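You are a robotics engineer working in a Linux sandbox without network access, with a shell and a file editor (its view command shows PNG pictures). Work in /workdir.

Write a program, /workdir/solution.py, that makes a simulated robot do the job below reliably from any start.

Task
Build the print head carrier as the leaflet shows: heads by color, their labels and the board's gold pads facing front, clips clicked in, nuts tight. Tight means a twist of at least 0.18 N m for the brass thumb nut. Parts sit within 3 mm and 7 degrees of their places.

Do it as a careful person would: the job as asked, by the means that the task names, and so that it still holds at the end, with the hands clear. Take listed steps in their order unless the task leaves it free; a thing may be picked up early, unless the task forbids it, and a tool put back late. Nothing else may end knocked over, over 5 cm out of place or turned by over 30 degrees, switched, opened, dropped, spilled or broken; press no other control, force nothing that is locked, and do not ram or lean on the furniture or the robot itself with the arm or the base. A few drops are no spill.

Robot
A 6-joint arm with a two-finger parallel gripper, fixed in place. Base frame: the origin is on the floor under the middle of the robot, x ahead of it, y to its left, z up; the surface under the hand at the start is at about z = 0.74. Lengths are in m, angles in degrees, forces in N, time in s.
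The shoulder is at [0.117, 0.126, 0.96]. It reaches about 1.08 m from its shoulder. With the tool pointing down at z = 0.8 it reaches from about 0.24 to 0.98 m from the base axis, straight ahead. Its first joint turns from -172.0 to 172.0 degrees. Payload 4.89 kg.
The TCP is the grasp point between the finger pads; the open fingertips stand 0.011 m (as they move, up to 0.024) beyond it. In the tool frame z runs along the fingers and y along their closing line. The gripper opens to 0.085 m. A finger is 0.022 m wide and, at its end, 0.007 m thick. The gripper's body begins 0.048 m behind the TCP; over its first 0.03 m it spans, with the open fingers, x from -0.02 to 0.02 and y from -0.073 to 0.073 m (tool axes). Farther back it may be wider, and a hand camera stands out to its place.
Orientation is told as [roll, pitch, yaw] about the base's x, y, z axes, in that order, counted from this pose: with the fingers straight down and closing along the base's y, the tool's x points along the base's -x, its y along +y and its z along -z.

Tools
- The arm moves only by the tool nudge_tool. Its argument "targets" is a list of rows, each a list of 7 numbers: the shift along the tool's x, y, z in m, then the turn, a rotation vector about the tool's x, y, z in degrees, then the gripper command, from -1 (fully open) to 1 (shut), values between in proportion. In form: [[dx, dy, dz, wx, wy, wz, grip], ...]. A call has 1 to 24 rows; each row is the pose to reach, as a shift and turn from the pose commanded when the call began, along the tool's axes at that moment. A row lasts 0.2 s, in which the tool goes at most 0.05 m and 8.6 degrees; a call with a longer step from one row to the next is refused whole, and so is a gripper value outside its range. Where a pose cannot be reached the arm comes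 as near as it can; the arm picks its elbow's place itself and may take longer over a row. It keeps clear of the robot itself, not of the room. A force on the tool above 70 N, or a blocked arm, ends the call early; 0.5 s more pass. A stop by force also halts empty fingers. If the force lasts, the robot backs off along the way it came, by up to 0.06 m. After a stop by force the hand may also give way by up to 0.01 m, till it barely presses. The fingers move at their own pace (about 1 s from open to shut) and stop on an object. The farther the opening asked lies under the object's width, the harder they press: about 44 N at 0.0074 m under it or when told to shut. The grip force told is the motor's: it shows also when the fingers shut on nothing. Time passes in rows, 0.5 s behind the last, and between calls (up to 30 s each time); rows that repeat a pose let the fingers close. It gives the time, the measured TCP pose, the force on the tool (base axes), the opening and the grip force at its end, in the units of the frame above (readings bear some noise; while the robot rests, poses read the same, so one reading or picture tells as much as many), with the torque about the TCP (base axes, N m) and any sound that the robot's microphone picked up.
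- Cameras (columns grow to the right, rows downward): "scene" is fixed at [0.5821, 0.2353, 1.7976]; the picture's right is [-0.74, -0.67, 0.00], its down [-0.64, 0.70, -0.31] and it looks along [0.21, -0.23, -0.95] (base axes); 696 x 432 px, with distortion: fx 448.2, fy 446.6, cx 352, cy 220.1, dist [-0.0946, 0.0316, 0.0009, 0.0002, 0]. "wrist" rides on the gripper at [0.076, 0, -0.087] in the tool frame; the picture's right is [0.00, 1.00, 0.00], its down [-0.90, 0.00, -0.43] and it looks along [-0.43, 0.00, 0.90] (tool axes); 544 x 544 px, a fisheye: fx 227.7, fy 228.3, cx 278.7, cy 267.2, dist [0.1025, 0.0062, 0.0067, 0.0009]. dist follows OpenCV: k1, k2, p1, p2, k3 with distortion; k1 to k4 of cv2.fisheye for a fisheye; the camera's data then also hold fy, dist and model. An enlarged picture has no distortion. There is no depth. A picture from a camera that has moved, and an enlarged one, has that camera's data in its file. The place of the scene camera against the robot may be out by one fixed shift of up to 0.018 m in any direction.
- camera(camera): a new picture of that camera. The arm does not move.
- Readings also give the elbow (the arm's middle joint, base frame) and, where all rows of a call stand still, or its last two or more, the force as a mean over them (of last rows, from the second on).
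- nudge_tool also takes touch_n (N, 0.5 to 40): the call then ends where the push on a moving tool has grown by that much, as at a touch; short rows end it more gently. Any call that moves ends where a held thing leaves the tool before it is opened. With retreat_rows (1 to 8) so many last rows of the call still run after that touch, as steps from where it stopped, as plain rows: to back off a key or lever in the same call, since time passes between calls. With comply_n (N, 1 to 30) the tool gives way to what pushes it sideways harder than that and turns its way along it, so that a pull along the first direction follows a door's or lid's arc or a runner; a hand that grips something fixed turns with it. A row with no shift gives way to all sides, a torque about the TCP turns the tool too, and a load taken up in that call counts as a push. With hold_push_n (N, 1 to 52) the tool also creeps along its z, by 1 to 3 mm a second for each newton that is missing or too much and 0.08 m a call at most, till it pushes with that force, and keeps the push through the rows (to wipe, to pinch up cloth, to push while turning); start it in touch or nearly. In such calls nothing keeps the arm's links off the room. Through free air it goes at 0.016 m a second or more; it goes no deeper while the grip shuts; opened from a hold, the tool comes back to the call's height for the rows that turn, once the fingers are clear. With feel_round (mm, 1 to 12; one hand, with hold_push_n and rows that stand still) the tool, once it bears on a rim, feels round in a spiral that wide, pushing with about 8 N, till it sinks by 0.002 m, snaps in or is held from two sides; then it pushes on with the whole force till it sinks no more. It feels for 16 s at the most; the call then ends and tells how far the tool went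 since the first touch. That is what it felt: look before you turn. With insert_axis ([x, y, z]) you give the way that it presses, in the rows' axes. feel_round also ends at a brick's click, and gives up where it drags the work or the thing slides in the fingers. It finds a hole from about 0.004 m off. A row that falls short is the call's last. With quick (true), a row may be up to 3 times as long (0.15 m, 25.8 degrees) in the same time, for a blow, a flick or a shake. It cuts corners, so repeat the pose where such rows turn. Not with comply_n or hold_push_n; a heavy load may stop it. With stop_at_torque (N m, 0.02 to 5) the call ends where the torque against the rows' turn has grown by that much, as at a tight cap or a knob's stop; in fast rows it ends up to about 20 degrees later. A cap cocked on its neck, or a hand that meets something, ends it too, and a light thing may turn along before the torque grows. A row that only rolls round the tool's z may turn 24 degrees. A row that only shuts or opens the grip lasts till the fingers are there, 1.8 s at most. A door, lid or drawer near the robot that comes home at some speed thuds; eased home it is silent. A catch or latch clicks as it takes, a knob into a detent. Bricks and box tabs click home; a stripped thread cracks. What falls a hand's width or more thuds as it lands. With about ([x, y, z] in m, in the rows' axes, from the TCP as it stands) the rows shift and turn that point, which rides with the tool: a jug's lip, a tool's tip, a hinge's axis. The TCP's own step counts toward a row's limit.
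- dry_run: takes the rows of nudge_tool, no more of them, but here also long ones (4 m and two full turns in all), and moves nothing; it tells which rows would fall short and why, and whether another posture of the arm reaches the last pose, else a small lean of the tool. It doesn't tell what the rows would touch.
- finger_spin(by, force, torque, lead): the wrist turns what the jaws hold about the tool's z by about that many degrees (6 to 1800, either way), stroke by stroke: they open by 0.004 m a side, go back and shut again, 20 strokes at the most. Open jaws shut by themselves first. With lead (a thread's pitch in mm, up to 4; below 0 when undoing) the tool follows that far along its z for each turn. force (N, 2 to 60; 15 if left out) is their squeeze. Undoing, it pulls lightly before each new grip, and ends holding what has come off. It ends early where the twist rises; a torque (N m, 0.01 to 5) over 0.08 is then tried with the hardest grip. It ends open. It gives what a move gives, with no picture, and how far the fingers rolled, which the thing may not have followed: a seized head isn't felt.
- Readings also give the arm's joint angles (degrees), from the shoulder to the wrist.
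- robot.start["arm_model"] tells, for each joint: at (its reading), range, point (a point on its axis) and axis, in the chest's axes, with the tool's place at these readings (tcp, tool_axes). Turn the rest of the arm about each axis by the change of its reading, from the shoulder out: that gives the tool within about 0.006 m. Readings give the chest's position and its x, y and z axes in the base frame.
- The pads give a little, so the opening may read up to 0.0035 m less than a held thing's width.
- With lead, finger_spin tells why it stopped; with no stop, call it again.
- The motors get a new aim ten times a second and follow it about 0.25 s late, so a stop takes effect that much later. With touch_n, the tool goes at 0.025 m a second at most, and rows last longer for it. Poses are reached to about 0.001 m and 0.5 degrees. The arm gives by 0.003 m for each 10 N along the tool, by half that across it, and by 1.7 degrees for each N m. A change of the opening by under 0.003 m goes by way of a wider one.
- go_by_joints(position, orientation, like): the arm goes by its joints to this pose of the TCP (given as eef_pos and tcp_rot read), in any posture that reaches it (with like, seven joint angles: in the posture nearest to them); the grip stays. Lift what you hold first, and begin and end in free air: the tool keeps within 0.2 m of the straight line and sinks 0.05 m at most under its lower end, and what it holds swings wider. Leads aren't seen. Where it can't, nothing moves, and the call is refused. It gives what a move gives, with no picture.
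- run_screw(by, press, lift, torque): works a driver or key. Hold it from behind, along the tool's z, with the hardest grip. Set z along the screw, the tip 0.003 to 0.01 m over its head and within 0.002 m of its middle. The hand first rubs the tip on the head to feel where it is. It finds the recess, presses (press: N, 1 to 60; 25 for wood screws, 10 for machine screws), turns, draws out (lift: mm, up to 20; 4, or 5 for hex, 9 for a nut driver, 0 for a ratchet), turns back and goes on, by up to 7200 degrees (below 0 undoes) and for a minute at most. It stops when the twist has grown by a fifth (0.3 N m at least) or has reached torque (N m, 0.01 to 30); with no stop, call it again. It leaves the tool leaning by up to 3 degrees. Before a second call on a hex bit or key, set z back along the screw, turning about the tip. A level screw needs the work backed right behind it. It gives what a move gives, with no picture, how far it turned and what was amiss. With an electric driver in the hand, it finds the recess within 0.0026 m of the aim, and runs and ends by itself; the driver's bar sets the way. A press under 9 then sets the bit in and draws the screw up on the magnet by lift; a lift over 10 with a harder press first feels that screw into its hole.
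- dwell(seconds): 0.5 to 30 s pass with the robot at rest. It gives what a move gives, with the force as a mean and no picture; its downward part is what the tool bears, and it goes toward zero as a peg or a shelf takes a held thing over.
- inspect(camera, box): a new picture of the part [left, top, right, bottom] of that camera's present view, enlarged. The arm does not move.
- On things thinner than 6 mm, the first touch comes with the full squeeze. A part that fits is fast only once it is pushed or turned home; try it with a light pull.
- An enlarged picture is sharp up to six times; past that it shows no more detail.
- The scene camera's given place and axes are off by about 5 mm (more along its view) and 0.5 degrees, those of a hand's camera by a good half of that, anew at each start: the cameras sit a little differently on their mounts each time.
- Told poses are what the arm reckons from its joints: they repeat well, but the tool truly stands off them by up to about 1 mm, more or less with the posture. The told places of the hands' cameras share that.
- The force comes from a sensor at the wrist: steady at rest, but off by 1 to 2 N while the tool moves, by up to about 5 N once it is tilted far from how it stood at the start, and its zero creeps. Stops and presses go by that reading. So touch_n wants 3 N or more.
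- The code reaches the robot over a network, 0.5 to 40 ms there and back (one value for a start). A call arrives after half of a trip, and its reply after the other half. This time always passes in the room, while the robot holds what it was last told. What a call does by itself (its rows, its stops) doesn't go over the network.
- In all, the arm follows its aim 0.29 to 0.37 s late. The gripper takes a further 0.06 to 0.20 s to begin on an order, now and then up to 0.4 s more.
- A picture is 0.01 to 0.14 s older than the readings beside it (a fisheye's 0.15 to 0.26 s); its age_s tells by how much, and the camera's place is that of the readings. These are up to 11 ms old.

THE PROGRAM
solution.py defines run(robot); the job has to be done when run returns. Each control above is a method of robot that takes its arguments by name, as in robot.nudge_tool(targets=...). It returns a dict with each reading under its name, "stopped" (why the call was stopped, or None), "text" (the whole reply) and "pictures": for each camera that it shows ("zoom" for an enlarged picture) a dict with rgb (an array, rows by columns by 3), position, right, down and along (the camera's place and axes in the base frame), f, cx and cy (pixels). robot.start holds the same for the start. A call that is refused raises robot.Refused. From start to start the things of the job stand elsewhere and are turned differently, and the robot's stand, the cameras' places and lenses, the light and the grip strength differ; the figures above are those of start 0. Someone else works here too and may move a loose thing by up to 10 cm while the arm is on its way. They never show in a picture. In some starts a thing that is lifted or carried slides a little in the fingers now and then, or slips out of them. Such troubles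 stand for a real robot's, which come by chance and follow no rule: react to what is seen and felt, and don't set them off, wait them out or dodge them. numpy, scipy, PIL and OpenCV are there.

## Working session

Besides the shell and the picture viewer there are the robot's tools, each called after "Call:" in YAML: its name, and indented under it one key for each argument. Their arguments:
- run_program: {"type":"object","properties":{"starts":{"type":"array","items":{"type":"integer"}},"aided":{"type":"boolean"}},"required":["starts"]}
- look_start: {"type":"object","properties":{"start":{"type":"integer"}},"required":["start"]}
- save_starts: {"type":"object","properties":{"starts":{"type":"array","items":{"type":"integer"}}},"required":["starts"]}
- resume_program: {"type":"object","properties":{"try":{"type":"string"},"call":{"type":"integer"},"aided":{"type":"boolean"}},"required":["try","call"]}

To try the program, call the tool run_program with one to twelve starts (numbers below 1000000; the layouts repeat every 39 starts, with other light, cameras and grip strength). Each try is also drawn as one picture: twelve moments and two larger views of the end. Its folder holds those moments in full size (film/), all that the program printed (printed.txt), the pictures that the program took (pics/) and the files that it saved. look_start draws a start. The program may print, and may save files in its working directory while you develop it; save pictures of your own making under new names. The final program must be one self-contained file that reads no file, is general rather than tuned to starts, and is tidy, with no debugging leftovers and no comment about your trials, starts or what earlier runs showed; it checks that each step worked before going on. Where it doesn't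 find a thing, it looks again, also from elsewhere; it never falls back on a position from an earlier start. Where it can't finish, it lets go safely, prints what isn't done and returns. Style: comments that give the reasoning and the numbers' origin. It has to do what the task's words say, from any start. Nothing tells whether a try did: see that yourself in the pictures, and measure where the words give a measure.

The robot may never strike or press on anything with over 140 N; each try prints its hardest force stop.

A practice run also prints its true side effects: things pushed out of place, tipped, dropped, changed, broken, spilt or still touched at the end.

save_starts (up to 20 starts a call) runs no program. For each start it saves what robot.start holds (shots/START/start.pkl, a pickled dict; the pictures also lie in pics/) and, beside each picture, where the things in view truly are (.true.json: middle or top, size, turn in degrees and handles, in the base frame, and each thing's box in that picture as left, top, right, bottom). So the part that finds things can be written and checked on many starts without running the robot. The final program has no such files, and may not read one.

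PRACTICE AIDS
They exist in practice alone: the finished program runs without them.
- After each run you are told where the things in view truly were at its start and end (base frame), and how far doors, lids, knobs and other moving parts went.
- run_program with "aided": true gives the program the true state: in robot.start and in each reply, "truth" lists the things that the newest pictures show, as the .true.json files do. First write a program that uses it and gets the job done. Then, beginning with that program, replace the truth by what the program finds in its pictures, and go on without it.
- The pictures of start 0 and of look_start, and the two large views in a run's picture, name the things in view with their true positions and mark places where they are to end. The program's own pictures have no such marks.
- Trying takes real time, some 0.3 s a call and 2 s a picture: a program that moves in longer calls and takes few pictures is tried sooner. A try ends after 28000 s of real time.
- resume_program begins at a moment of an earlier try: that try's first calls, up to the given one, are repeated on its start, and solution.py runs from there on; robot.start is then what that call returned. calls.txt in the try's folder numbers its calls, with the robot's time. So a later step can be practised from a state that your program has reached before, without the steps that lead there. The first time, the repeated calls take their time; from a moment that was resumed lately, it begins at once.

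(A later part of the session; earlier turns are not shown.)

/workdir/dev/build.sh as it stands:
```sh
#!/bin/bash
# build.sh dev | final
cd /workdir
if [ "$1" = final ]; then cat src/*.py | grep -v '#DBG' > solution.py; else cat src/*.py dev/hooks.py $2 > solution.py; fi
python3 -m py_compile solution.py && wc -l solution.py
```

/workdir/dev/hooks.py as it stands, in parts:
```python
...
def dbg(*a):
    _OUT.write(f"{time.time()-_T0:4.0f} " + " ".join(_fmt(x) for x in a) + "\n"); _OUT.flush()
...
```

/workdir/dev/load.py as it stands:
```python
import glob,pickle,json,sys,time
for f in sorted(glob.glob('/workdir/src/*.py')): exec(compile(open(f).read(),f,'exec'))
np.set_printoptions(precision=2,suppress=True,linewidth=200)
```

```bash
cd /workdir
cut -c1-330 runs/010_start5/dbg.txt | head -90
```

```text
  23 calibrate [-4.87 0.51 -0.21 4.22 0.55 -2.48 -0.25 0.15 0.31] 0.78 [[-0.03 -0.04 -0.42 0.81 0.29 -0.61]
 [ 0.52 0.18 -0.13 0.73 -2.07 0.76]
 [ 0.02 0.44 -0.01 0.38 -0.26 -0.58]]
  23 carrier [707.85 14.05] -90.26
  60 survey missing []
  60 ===== rod bearing 45.10
  68  pic 15 look rod bearing
  70 examine rod bearing [[0.93 [-1.01 0.4 0. -0.22 0. ]]]
  70 marks [7.55 -0.48]
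  70 direct 0.00 34.00
  77 gripped 20.00 20.00 38.50 [0.3 0.4 0.5] [-0.03 0.05 0.02] [ 0.5 -0.04 0.01 0.1 0.1 -0.02]
  78 lifted 20.00 [ 0.1 -0.1 -0.6]
  82 over 20.00
  87  pic 16 hand
  87 in hand [-0.92 0.14 -0.61 -0.02 -0.38 0.04] 1.00 broad [ 0.05 0.22 -1.75 -0.04 -1.96 0.05] 1.00 carrier [0.03 0.04 0.05] 0.50 told-aim [-0.58 -0.32 0.28 0.08 0.04 -0.1 ]
  88 hover off [-0.19 -0.35 12.26] F [ 0.5 -0.1 -0.7] [0.03 0.07 0.02] 20.00 None {"joints allow a turn about the tool's z of": [90.0, -250.0]}
  90 entered off [-0.4 -0.26 4.56] F [ 0. 0.1 -0.3] [0.00 -0.01 0.03] 20.00 None {"joints allow a turn about the tool's z of": [90.0, -250.0]}
  92 touch off [-0.11 0.08 -0.83] F [-1.3 -0.1 6.6] [0.04 0.11 0.01] 20.00 None {"joints allow a turn about the tool's z of": [90.0, -250.0]}
  95 push 10 off [-0.11 0.28 -0.83] F [-2.6 0.3 11. ] [0.01 0.17 0.03] 20.00 None {'mean force': [-2.01, 0.15, 9.59], "joints allow a turn about the tool's z of": [90.0, -250.0]}
  97 ===== oil felt 98.90
 100  pic 17 look oil felt
 101 examine oil felt []
 105  pic 18 look oil felt
 107 examine oil felt []
 110  pic 19 look oil felt
 111 examine oil felt [[0.72 [-1.22 0.83 0. 0.01 0. ]]]
 111 direct 0.00 34.00
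 119 gripped 20.00 20.00 38.30 [0.5 0.2 0.4] [0.00 0.05 0.02] [-0.59 -0.07 0.21 -0.1 0.1 0.41]
 120 lifted 20.00 [ 0.1 0.3 -0.2]
 127 over 20.00
 131  pic 20 hand
 131 in hand [-0.17 0.11 -0.14 -0.04 0.08 0.06] 1.00 broad [ 0.03 0.14 -0.42 -0.04 -0.08 0.07] 1.00 carrier [-0.02 -0.04 0.13] 0.25 told-aim [-0.7 -0.45 0.14 -0.03 -0.12 0.02]
 132 hover off [ 0.02 -0.43 12.56] F [-0.1 -0.2 -0.3] [0.04 0.00 0.00] 20.00 None {"joints allow a turn about the tool's z of": [90.0, -250.0]}
 134 entered off [ 0.34 -0.29 6.06] F [-0.3 -0.7 3.8] [-0.02 0.04 0.05] 20.00 None {"joints allow a turn about the tool's z of": [90.0, -250.0]}
 137 touch off [ 0.01 0.26 -1.64] F [-1.8 -2.6 7.2] [-0.08 0.08 0.06] 20.00 None {"joints allow a turn about the tool's z of": [90.0, -250.0]}
 138 push 10 off [ 0.01 0.46 -1.64] F [-3.2 -2.7 11.5] [-0.07 0.14 0.07] 20.00 None {'mean force': [-2.68, -2.61, 9.81], "joints allow a turn about the tool's z of": [90.0, -250.0]}
 141 ===== rod bearing 150.30
 144  pic 21 look rod bearing
 145 examine rod bearing [[0.92 [-0.33 -1.01 0. -0.55 0. ]]]
 145 marks [-0.54 -3.32]
 145 direct 0.00 34.00
 152 gripped 20.00 20.00 38.90 [0.6 0.3 0.5] [-0.05 0.06 -0.01] [-0.04 0.21 -0.19 0.1 -0.3 0.05]
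 154 lifted 20.00 [ 0.7 0.1 -0.9]
 158 over 20.00
 163  pic 22 hand
 163 in hand [ 0.08 0.08 -0.44 -0.03 -0.33 0.06] 1.00 broad [-0.58 0.01 -0.1 -0.05 2.62 0.06] 1.00 carrier [ 0.35 0.12 -0.02] 0.62 told-aim [-0.77 -0.08 -0.12 0. 0.01 0.04]
 164 hover off [ 0.02 -0.21 12.36] F [ 0.6 -0.2 -0.1] [0.05 0.07 0.03] 20.00 None {"joints allow a turn about the tool's z of": [90.0, -250.0]}
 165 entered off [0.22 0.09 4.56] F [ 0.4 0. -0.1] [0.00 0.04 0.04] 20.00 None {"joints allow a turn about the tool's z of": [90.0, -250.0]}
 168 touch off [ 0.08 0.43 -0.44] F [-1.7 -1.5 6.6] [-0.15 0.12 0.04] 20.00 None {"joints allow a turn about the tool's z of": [90.0, -250.0]}
 170 push 10 off [ 0.12 0.63 -0.44] F [-2. 0.6 9. ] [-0.11 0.12 0.04] 20.00 None {'mean force': [-2.15, 0.23, 8.86], "joints allow a turn about the tool's z of": [90.0, -250.0]}
 174 ===== bearing cover 188.10
 176  pic 23 look bearing cover
 178 examine bearing cover [[0.91 [ -2.33 -1. 0. 179.69 0. ]]]
 178 direct 0.00 30.00
 188 gripped 16.00 16.00 38.50 [0. 0.2 0.3] [-0.04 -0.01 0.01] [ 0.17 -0.44 0.07 -0.1 0.3 -0.11]
 190 lifted 16.00 [ 0.2 -0.2 -0.2]
 197 over 16.00
 202  pic 24 hand
 202 in hand [-0.46 0.19 -0.36 -0.01 2.22 0.23] 0.76 broad [-1.64 0.22 -1.59 0.04 -0.4 0.18] 0.99 carrier [ 0.14 0.37 -0.26] 0.97 told-aim [-0.75 -0. -0.16 0.14 -0.16 -0.06]
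 203 hover off [ 0.16 0.86 17.73] F [ 0.5 -0.3 -0.3] [0.05 0.05 0.02] 16.00 None {"joints allow a turn about the tool's z of": [90.0, -250.0]}
 204 entered off [-0.91 -0.32 8.83] F [0.9 3.1 0.6] [0.14 0.02 0.05] 16.00 None {"joints allow a turn about the tool's z of": [90.0, -250.0]}
 207 touch off [-0.75 0.17 1.32] F [-0.1 0.6 1.4] [0.13 -0.04 0.01] 16.00 stopped in row 7: the force on the tool changed by as much as was asked; the commanded pose now lies on the row's line, as far along as the tool got {"joints allow a turn about the tool's z of": [90.0, -250.0], 'stopped in row 7': "the force on the tool ch
 209 push 10 off [-0.72 0.28 0.92] F [-0.9 2.7 8.6] [0.54 0.07 0.06] 16.00 None {'mean force': [-0.66, 2.19, 7.33], "joints allow a turn about the tool's z of": [90.0, -250.0]}
 212 ===== brass thumb nut 232.30
 215  pic 25 look brass thumb nut
 216 examine brass thumb nut [[0.93 [ -0.31 -1.52 0. 150. 0. ]]]
 217 direct 0.00 39.60
 224 gripped 25.60 25.90 38.80 [ 0.3 -0.6 0.5] [0.09 0.03 0.02] [ 0.12 -0.01 -0.12 -0.2 -0.1 0. ]
 225 lifted 25.90 [-0.3 0.2 -0.6]
 229 over 25.90
 233  pic 26 hand
 233 in hand [-0.06 -0.09 -0.08 0.04 -0.99 0. ] 0.88 broad [-0.78 -0.08 0.79 0.03 -2.58 0. ] 0.82 carrier [ 0.03 0.13 -0.13] 0.25 told-aim [-0.58 -0.34 0.52 0.02 -0.01 -0.01]
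 234 hover off [-0.37 -0.31 10.7 ] F [ 0.2 -0.3 -0.4] [0.05 0.04 0.02] 25.90 None {"joints allow a turn about the tool's z of": [90.0, -260.0]}
 236 entered off [0.26 0.35 5.4 ] F [-1.1 -0.5 4.3] [0.04 0.09 0.00] 25.90 None {"joints allow a turn about the tool's z of": [90.0, -260.0]}
 239 touch off [0.26 0.3 5.4 ] F [ 0.6 -0.6 0.4] [0.03 0.06 -0.02] 25.90 stopped in row 5: the force on the tool changed by as much as was asked; the commanded pose now lies on the row's line, as far along as the tool got {"joints allow a turn about the tool's z of": [90.0, -260.0], 'stopped in row 5': "the force on the tool cha
 284 t: 327.7
eef_pos: [0.7318, 0.069, 0.8251]
tcp_rot: [0.4, 0.7, -160.0]
contact_force: [0.5, -0.3, -0.1]
mean force: [0.25, -0.3, -0.06]
torque: [0.05, 0.05, 0.01]
opening: 0.0387
grasp_force: 0.0
joint angles: [-5.6, 35.7, 0.0, 91.9, 128.5, 90.0, 154.4]
elbow: [0.3081, -0.017, 1.305]
chest position: [0.0003, -0.0001, 0.96]
chest axes: [[1.0, 0.0, 0.0], [0.0, 1.0, 0.0], [0.0, 0.0, 1.0]]
fingers rolled: 970.0
strokes: 6
 284 spun off [ 0.55 -0.27 3. ] F [ 0.5 -0.3 -0.1] [0.05 0.05 0.01] 38.70 None {'mean force': [0.25, -0.3, -0.06], 'fingers rolled': 970.0, 'strokes': 6}
```

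View /workdir/runs/010_start5/film.png

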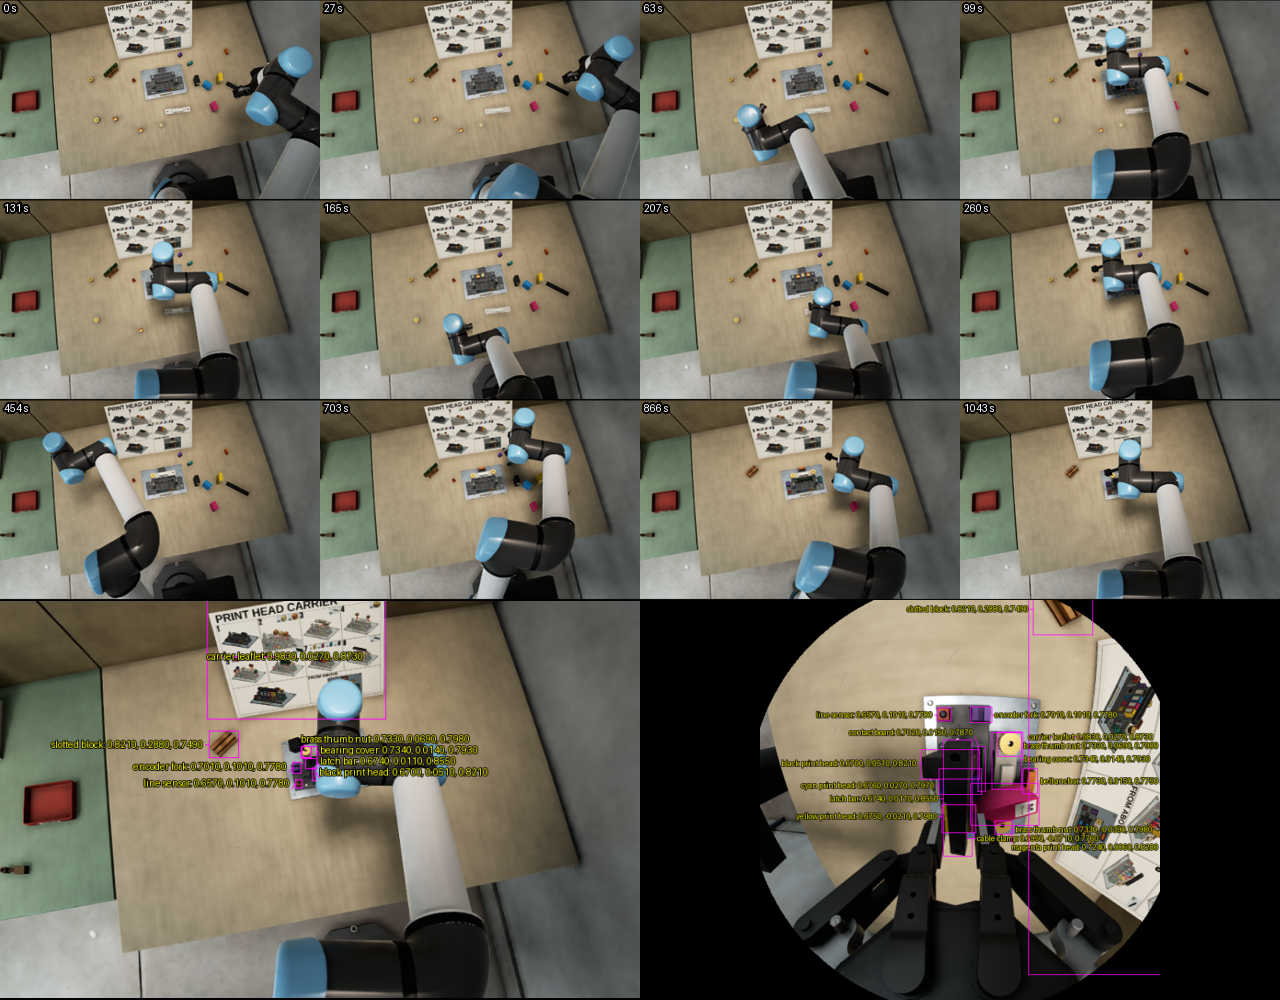

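```bash
cd /workdir && ls && wc -l src/*.py dev/*.py
```

```text
__pycache__
dev
pics
runs
shots
solution.py
src
start0
   202 src/10_geometry.py
   167 src/20_things.py
   158 src/30_arm.py
   159 src/40_sight.py
    33 src/45_eye.py
   183 src/50_spot.py
   236 src/60_bench.py
   241 src/70_job.py
    35 dev/ba0.py
    98 dev/cfit.py
    45 dev/cfit2.py
    35 dev/cfit3.py
    25 dev/col.py
    20 dev/data.py
    28 dev/det.py
    13 dev/e1.py
    20 dev/e2.py
    38 dev/e3.py
    26 dev/e4.py
    13 dev/e5.py
    46 dev/e6.py
    34 dev/hooks.py
    51 dev/lib0.py
     3 dev/load.py
     8 dev/mont.py
    21 dev/orth.py
    24 dev/ortho.py
    69 dev/pfit.py
    13 dev/recal.py
     5 dev/svm.py
    12 dev/t1.py
    17 dev/t2.py
    20 dev/t3.py
     9 dev/t4.py
    33 dev/tri.py
  2140 total
```

```bash
cd /workdir && cat src/10_geometry.py src/20_things.py
```

```text
import itertools
from functools import cached_property

import cv2
import numpy as np
from scipy.ndimage import gaussian_filter1d
from scipy.spatial.transform import Rotation

# ---------------------------------------------------------------------------
# Geometry. Lengths are in mm, angles in degrees, poses are 4 x 4 matrices.
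# ---------------------------------------------------------------------------

X, Y, Z = np.eye(3)
TABLE = 740.0  # height of the bench top, from the task


def pose(axes=np.eye(3), place=(0, 0, 0)):
    result = np.eye(4)
    result[:3, :3], result[:3, 3] = axes, place
    return result


def shift(*place):
    return pose(place=np.ravel(place))


def turn(axis, angle):
    return pose(Rotation.from_rotvec(axis * float(angle), degrees=True).as_matrix())


def twist(six):
    """The pose given by a shift and a rotation vector."""
    return pose(Rotation.from_rotvec(six[3:], degrees=True).as_matrix(), six[:3])


def untwist(frame):
    return np.r_[frame[:3, 3], Rotation.from_matrix(frame[:3, :3]).as_rotvec(degrees=True)]


def inv(frame):
    return pose(frame[:3, :3].T, -frame[:3, :3].T @ frame[:3, 3])


def moved(frame, points):
    return np.asarray(points, float) @ frame[:3, :3].T + frame[:3, 3]


def norm(vector):
    return np.linalg.norm(vector, axis=-1)


def unit(vector):
    return vector / np.maximum(norm(vector), 1e-9)[..., None]


def apart(a, b):
    """Distance and angle between two poses."""
    six = untwist(inv(a) @ b)
    return norm(six[:3]), norm(six[3:])


def heading(frame):
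    return np.degrees(np.arctan2(frame[1, 0], frame[0, 0]))


def on_table(x, y, yaw):
    return shift(x, y, TABLE) @ turn(Z, yaw)


def corners(box):
    """The corners of a box given as (x0, x1, y0, y1, z0, z1)."""
    return np.array(list(itertools.product(box[0:2], box[2:4], box[4:6])), float)


class Solid:
    """A set of boxes in space, for tests of room and of sight."""

    def __init__(self, middle, axes, half):
        self.middle, self.axes, self.half = middle, axes, half

    @staticmethod
    def of(boxes, frame=np.eye(4)):
        boxes = np.array(boxes, float).reshape(-1, 3, 2)
        return Solid(moved(frame, boxes.mean(2)), np.tile(frame[:3, :3], (len(boxes), 1, 1)),
                     abs(boxes[:, :, 1] - boxes[:, :, 0]) / 2)

    @staticmethod
    def join(solids):
        solids = [Solid.of([])] + list(solids)
        return Solid(*(np.concatenate([getattr(s, key) for s in solids])
                       for key in ("middle", "axes", "half")))

    def gap(self, other, most=30.0):
        """Room between two solids by separating axes, up to `most`; below 0 they overlap."""
        offset = other.middle[None] - self.middle[:, None]
        i, j = np.nonzero(norm(offset) - norm(self.half)[:, None] - norm(other.half)[None] < most)
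        if not len(i):
            return most
        a, b = self.axes[i].transpose(0, 2, 1), other.axes[j].transpose(0, 2, 1)
        ways = np.concatenate([a, b, np.cross(a[:, :, None], b[:, None]).reshape(-1, 9, 3)], 1)
        ways = unit(np.where(norm(ways)[..., None] > 1e-3, ways, a[:, :1]))
        room = (abs(ways @ offset[i, j][..., None])
                - abs(ways @ self.axes[i]) @ self.half[i][..., None]
                - abs(ways @ other.axes[j]) @ other.half[j][..., None])
        return min(most, room.max(1).min())

    def lowest(self):
        return (self.middle[:, 2] - (abs(self.axes[:, 2]) * self.half).sum(1)).min()

    def hides(self, eye, points, margin=0.3):
        """Which points are hidden from the eye; the margin keeps a box off its own edges."""
        hidden = np.zeros(len(points), bool)
        for middle, axes, half in zip(self.middle, self.axes, self.half - margin):
            start = (points - middle) @ axes
            way = (eye - points) @ axes + 1e-9
            low, high = (-half - start) / way, (half - start) / way
            enter, leave = np.minimum(low, high).max(1), np.maximum(low, high).min(1)
            hidden |= (enter < leave) & (leave > 0) & (enter < 1)
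        return hidden


class Shape:
    """A rigid thing: boxes that take up room, and short pieces of edge that show in pictures."""

    def __init__(self, piece=4.0):
        self.piece, self.boxes, self.rows = piece, [], []

    @staticmethod
    def of(boxes):
        shape = Shape()
        shape.boxes = list(boxes)
        return shape.done()

    def line(self, a, b, face, other=None, radius=0.0):
        """An edge between two faces with these normals, or a marking on one face."""
        a, b = np.array(a, float), np.array(b, float)
        trim = min(radius + 0.7, norm(b - a) / 4) / norm(b - a)  # corners blur: leave them out
        cuts = np.linspace(trim, 1 - trim, 1 + max(1, round(norm(b - a) / self.piece)))
        for s, t in zip(cuts, cuts[1:]):
            self.rows.append(np.r_[a + s * (b - a), a + t * (b - a), face,
                                   face if other is None else other, radius])
        return self

    def ring(self, points, face):
        for a, b in zip(points, np.roll(points, -1, 0)):
            self.line(a, b, face)
        return self

    def circle(self, middle, axis, radius, rim=False):
        """A hole's mouth or, with `rim`, the end of a cylinder."""
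        across = np.roll(axis, 1)
        angles = np.linspace(0, 2 * np.pi, 25 if rim else 11)
        out = np.outer(np.cos(angles), across) + np.outer(np.sin(angles), np.cross(axis, across))
        ends = middle + out * radius / np.cos(angles[1] / 2) ** (2 / 3)  # chords straddle the arc
        for k in range(len(angles) - 1):
            side = unit(out[k] + out[k + 1]) if rim else axis
            self.rows.append(np.r_[ends[k], ends[k + 1], axis, side, 0])
        return self

    def block(self, *box):
        self.boxes.append(box)
        return self

    def box(self, *box, radius=0.6, foot=True):
        """A box with rounded edges; without `foot` its lower edges don't show."""
        limits = np.sort(np.reshape(box, (3, 2)), axis=1)
        for along, (s, t) in itertools.product(range(3), itertools.product((0, 1), repeat=2)):
            i, j = (along + 1) % 3, (along + 2) % 3
            ends = np.zeros((2, 3))
            ends[:, along], ends[:, i], ends[:, j] = limits[along], limits[i, s], limits[j, t]
            if foot or ends[:, 2].max() > limits[2, 0]:
                self.line(*ends, np.eye(3)[i] * (2 * s - 1), np.eye(3)[j] * (2 * t - 1), radius)
        return self.block(*limits.ravel())

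    def done(self):
        self.rows, self.solid = np.array(self.rows), Solid.of(self.boxes)
        self.points = np.concatenate([corners(box) for box in self.boxes])
        self.low, self.high = self.points.min(0), self.points.max(0)
        self.size, self.middle = self.high - self.low, (self.high + self.low) / 2
        return self

    def at(self, frame):
        return Solid.of(self.boxes, frame)

    def seen_from(self, eye):
        """The ends of the edge pieces that face the eye, and which of them are outline.

        A rounded edge shows as outline where the line of sight grazes it, else at its middle.
        """
        ends, first, second, radius = np.split(self.rows, [6, 9, 12], axis=1)
        ends = ends.reshape(-1, 2, 3)
        sight = unit(eye - ends.mean(1))
        facing = np.c_[(sight * first).sum(1), (sight * second).sum(1)]
        outline = (facing.max(1) > 0) & (facing.min(1) <= 0)
        graze = unit(np.cross(ends[:, 1] - ends[:, 0], sight))
        graze *= np.sign((graze * (first + second)).sum(1))[:, None]
        out = np.where(outline[:, None], graze, unit(first + second))
        shown = (facing.max(1) > 0.05) & ~self.solid.hides(eye, ends.mean(1))
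        ends = ends + (radius * (out - first - second))[:, None]
        return ends[shown], outline[shown]


# ---------------------------------------------------------------------------
# The carrier and its parts, as measured in close-up pictures.
# Carrier frame: x to the right seen from the front, y to the back, z up from the bench.
# Part frame: the origin is the middle of the underside; the axes are the carrier's once fitted.
# ---------------------------------------------------------------------------

DECK, RIM, BAY_RIM, BLOCK_TOP, STUD_TIP, POST_TOP, PIN_TIP = 24.9, 33.5, 58.7, 44.9, 58, 88.9, 98
PLAY = 0.35  # between a part and each wall of its pocket
PATCHES = {"black": -36, "cyan": -12, "magenta": 12, "yellow": 36}  # x of each head's bay
PATCH_Y, PATCH_Z = -59.6, 45.0  # the colour patches on the bays' front wall


def centred(x, y, low, high, at=(0, 0)):
    return at[0] - x / 2, at[0] + x / 2, at[1] - y / 2, at[1] + y / 2, low, high


def rectangle(box):
    """The corners, in turn, of a box that is flat along one axis."""
    points = np.unique(corners(box), axis=0)
    return points[[0, 1, 3, 2]]


class Rest:
    """A way for a part to rest: its pose on the bench at yaw 0, and how it then looks."""

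    def __init__(self, frame, shape, colours):
        self.frame, self.shape, self.colours = frame, shape, colours


class Kind:
    """What is known about one kind of part.

    hold: the box that the pads squeeze.
    tips: how high the fingertips stay over its underside when it is fitted, and on the bench.
    turns: the turns about z after which it looks and fits the same.
    marks: flat patches that tell its sides apart, as (box, outward normal, colour).
    """

    def __init__(self, name, colour, shape, hold, tips, turns=(0, 180), marks=()):
        self.name, self.colour, self.shape, self.hold = name, colour, shape.done(), hold
        self.tips, self.turns, self.marks = tips, turns, marks
        self.upright = Rest(np.eye(4), self.shape, (colour,))


def bored_block(name, colour, length, radius):
    """A bearing or the felt: 20 by 20, with the rod's bore above its middle."""
    body = centred(length, 20, 0, 20)
    shape = Shape(3).box(*body, radius=radius)
    for s in (1, -1):
        shape.circle(np.array([s * length / 2, 0, 13.5]), s * X, 4.35)
    return Kind(name, colour, shape, body, (10.5, 3), marks=[
        (centred(0, 5, 11, 16, (s * length / 2, 0)), s * X, "hole") for s in (1, -1)])


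def pronged_clip(name, colour, x, y, shoulder, top, prong):
    shape = Shape(3).box(*centred(x, y, 0, shoulder), radius=0.8)
    for s in (1, -1):
        shape.box(*centred(x, prong, shoulder, top, (0, s * (y - prong) / 2)), radius=0.8, foot=False)
    return Kind(name, colour, shape, centred(x, y, 0, top), (10.5, 3))


def holed(shape, pitch, radius, top):
    for x in {pitch / 2, -pitch / 2}:
        shape.circle(np.array([x, 0, top]), Z, radius).circle(x * X, -Z, radius)
    return shape


def print_head(colour):
    body = centred(20, 44, 0, 64)
    # Its fingertips stay above the board, which stands right behind the heads.
    return Kind(colour + " print head", colour, Shape(5).box(*body, radius=0.8), body, (48, 30), (0,),
                [(centred(14, 0, 36, 60, (0, -22)), -Y, "white"),
                 (centred(12, 0, 13, 35, (0, 22)), Y, "orange")])


BEARING = bored_block("rod bearing", "bronze", 18, 0.9)
FELT = bored_block("oil felt", "felt", 14, 1.2)
COVER = Kind("bearing cover", "white",
             holed(Shape(6).box(*centred(132, 28, 0, 6), radius=0.5)
                   .box(*centred(56, 16, 6, 18), radius=1, foot=False), 108, 3.5, 6),
             centred(56, 16, 6, 18), (7.5, 7.5))
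# The knurled body stands 3 mm clear of the bench; three turned boxes stand in for its roundness.
NUT = Kind("brass thumb nut", "brass",
           holed(Shape(3).block(*centred(24, 9, 3, 16)).block(*centred(9, 24, 3, 16))
                 .block(*centred(18, 18, 3, 16)).block(*centred(10, 10, 0, 3))
                 .circle(16 * Z, Z, 12.8, rim=True), 0, 3.25, 16),
           centred(25.6, 25.6, 3, 16), (7, 3), tuple(range(0, 360, 30)))
ANCHOR = Kind("belt anchor", "orange", Shape(3).box(*centred(32, 12, 0, 21), radius=0.8),
              centred(32, 12, 0, 21), (10.5, 3))
CLAMP = pronged_clip("cable clamp", "teal", 14, 30, 18, 24, 4)
FORK = pronged_clip("encoder fork", "purple", 16, 22, 17, 27, 8)
SENSOR = Kind("line sensor", "red",
              Shape(3).box(*centred(14, 14, 0, 24), radius=0.8).block(*centred(6, 6, 24, 27.5)),
              centred(14, 14, 0, 24), (10.5, 3), (0, 90, 180, 270), [(centred(5, 5, 26, 26), Z, "black")])
BOARD = Kind("contact board", "green", Shape(5).box(*centred(96, 2, 0, 46), radius=0.3),
             centred(96, 2, 0, 46), (33, 30), (0,),
             [(centred(3, 0, z - 2, z + 2, (x + dx, -1)), -Y, "brass")
              for x in PATCHES.values() for dx in (-3.5, 3.5) for z in (25, 33)]
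             + [(centred(12, 0, 31, 39, (x, 2)), Y, "black") for x in (-22, 22)])
HEADS = [print_head(colour) for colour in PATCHES]
LATCH = Kind("latch bar", "black", holed(Shape(6).box(*centred(132, 18, 0, 15), radius=0.6), 116, 3.6, 15),
             centred(132, 18, 0, 15), (3, 3))
# The board's wooden stand, in the frame of the board that stands in it.
STAND = Shape().box(*centred(70, 44, -6, 0)).box(*centred(70, 27, 0, 12)).done()
BOARD.upright = Rest(shift(0, 0, 6), Shape(5).box(*BOARD.hold, radius=0.3).box(*STAND.boxes[0], radius=1)
                     .box(*STAND.boxes[1], radius=1, foot=False).done(), ("green", "wood"))


class Seat:
    """Where a part belongs, how far over that it first meets its guide, and whether it clicks."""

    def __init__(self, kind, x, y, z=DECK, mouth=RIM, clicks=False):
        self.kind, self.frame, self.entry, self.clicks = kind, shift(x, y, z), mouth - z, clicks


# In the leaflet's order.
SEATS = ([Seat(BEARING, -28, 24), Seat(FELT, 0, 24), Seat(BEARING, 28, 24),
          Seat(COVER, 0, 24, BLOCK_TOP, STUD_TIP)]
         + [Seat(NUT, x, 24, BLOCK_TOP + 6, STUD_TIP) for x in (-54, 54)]
         + [Seat(ANCHOR, 0, 64, clicks=True), Seat(CLAMP, 86, -14, clicks=True),
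            Seat(SENSOR, -86, -52, clicks=True), Seat(FORK, -86, -8, clicks=True),
            Seat(BOARD, 0, -7, mouth=56.8)]
         + [Seat(kind, PATCHES[kind.colour], -34, mouth=BAY_RIM) for kind in HEADS]
         + [Seat(LATCH, 0, -34, POST_TOP, PIN_TIP, clicks=True)])


def carrier_shape(fine):
    """The carrier. Its rims have edges only 1.5 mm apart, so a first, rough fit leaves them out."""
    shape = Shape(7).box(*centred(229.4, 167.4, 0, 7), radius=1)
    for box in ((-100, 100, -64, 6), (-66, 66, 6, 42), (-22, 22, 42, 76)):
        shape.ring(rectangle((*box, DECK, DECK)), Z).block(*box, DECK - 4, DECK)
    shape.ring(rectangle((-40, 40, -81, -69, 7, 7)), Z)  # the label
    for x in PATCHES.values():
        shape.ring(rectangle(centred(18, 0, PATCH_Z - 8.2, PATCH_Z + 8.2, (x, PATCH_Y))), -Y)
    for s in (1, -1):
        shape.box(*centred(10, 14, DECK, POST_TOP, (58 * s, -34)), radius=0.8, foot=False)
        shape.box(*centred(14, 20, DECK, BLOCK_TOP, (54 * s, 24)), radius=0.8, foot=False)
        shape.block(*centred(6, 6, POST_TOP, PIN_TIP, (58 * s, -34)))
        shape.block(*centred(6, 6, BLOCK_TOP, STUD_TIP, (54 * s, 24)))
        shape.block(*centred(10, 3, DECK, 45, (68 * s, -34)))  # the post's rib
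        shape.block(*centred(9, 10.2, DECK, 56.8, (47 * s, -7)))  # the board's guide
    shape.block(-51, 51, -59.3, -56.4, DECK, BAY_RIM).block(-49, 49, -11.6, -9, DECK, RIM - 1)
    for x in range(-48, 49, 24):
        shape.block(*centred(3.3, 44.7, DECK, BAY_RIM - 1, (x, -34)))
    for seat in SEATS:
        if seat.entry == RIM - DECK:
            (x, y), at = seat.kind.shape.size[:2] + 2 * PLAY, seat.frame[:2, 3]
            for s in (1, -1):  # walls 3 mm thick, chamfered by 1.4 mm inside
                shape.block(*centred(3, y + 6, DECK, RIM - 0.5, at + [s * (x + 3) / 2, 0]))
                shape.block(*centred(x + 6, 3, DECK, RIM - 0.5, at + [0, s * (y + 3) / 2]))
            for grown, z in ((6, RIM), (2.8, RIM), (0, RIM - 1.4)) if fine else ():
                shape.ring(rectangle(centred(x + grown, y + grown, z, z, at)), Z)
    return shape.done()


ROUGH_CARRIER, CARRIER = carrier_shape(False), carrier_shape(True)


# The leaflet leans back by 35 degrees or more; it is given 30, and 15 mm to spare at each side.
LEAFLET_WIDTH = 432
LEAFLET = Shape().block(-231, 231, -3, 30, -10, 310).block(-231, 231, 20, 140, 0, 100).done()
LEAFLET_LEAN = turn(X, -30)
# The carrier is screwed to the middle of the bench, which has a wall along its right edge.
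BENCH = (-610, 610, -400, 420)
WALL = (BENCH[1] - 10, 900, -900, 900, -100, 1200)
```

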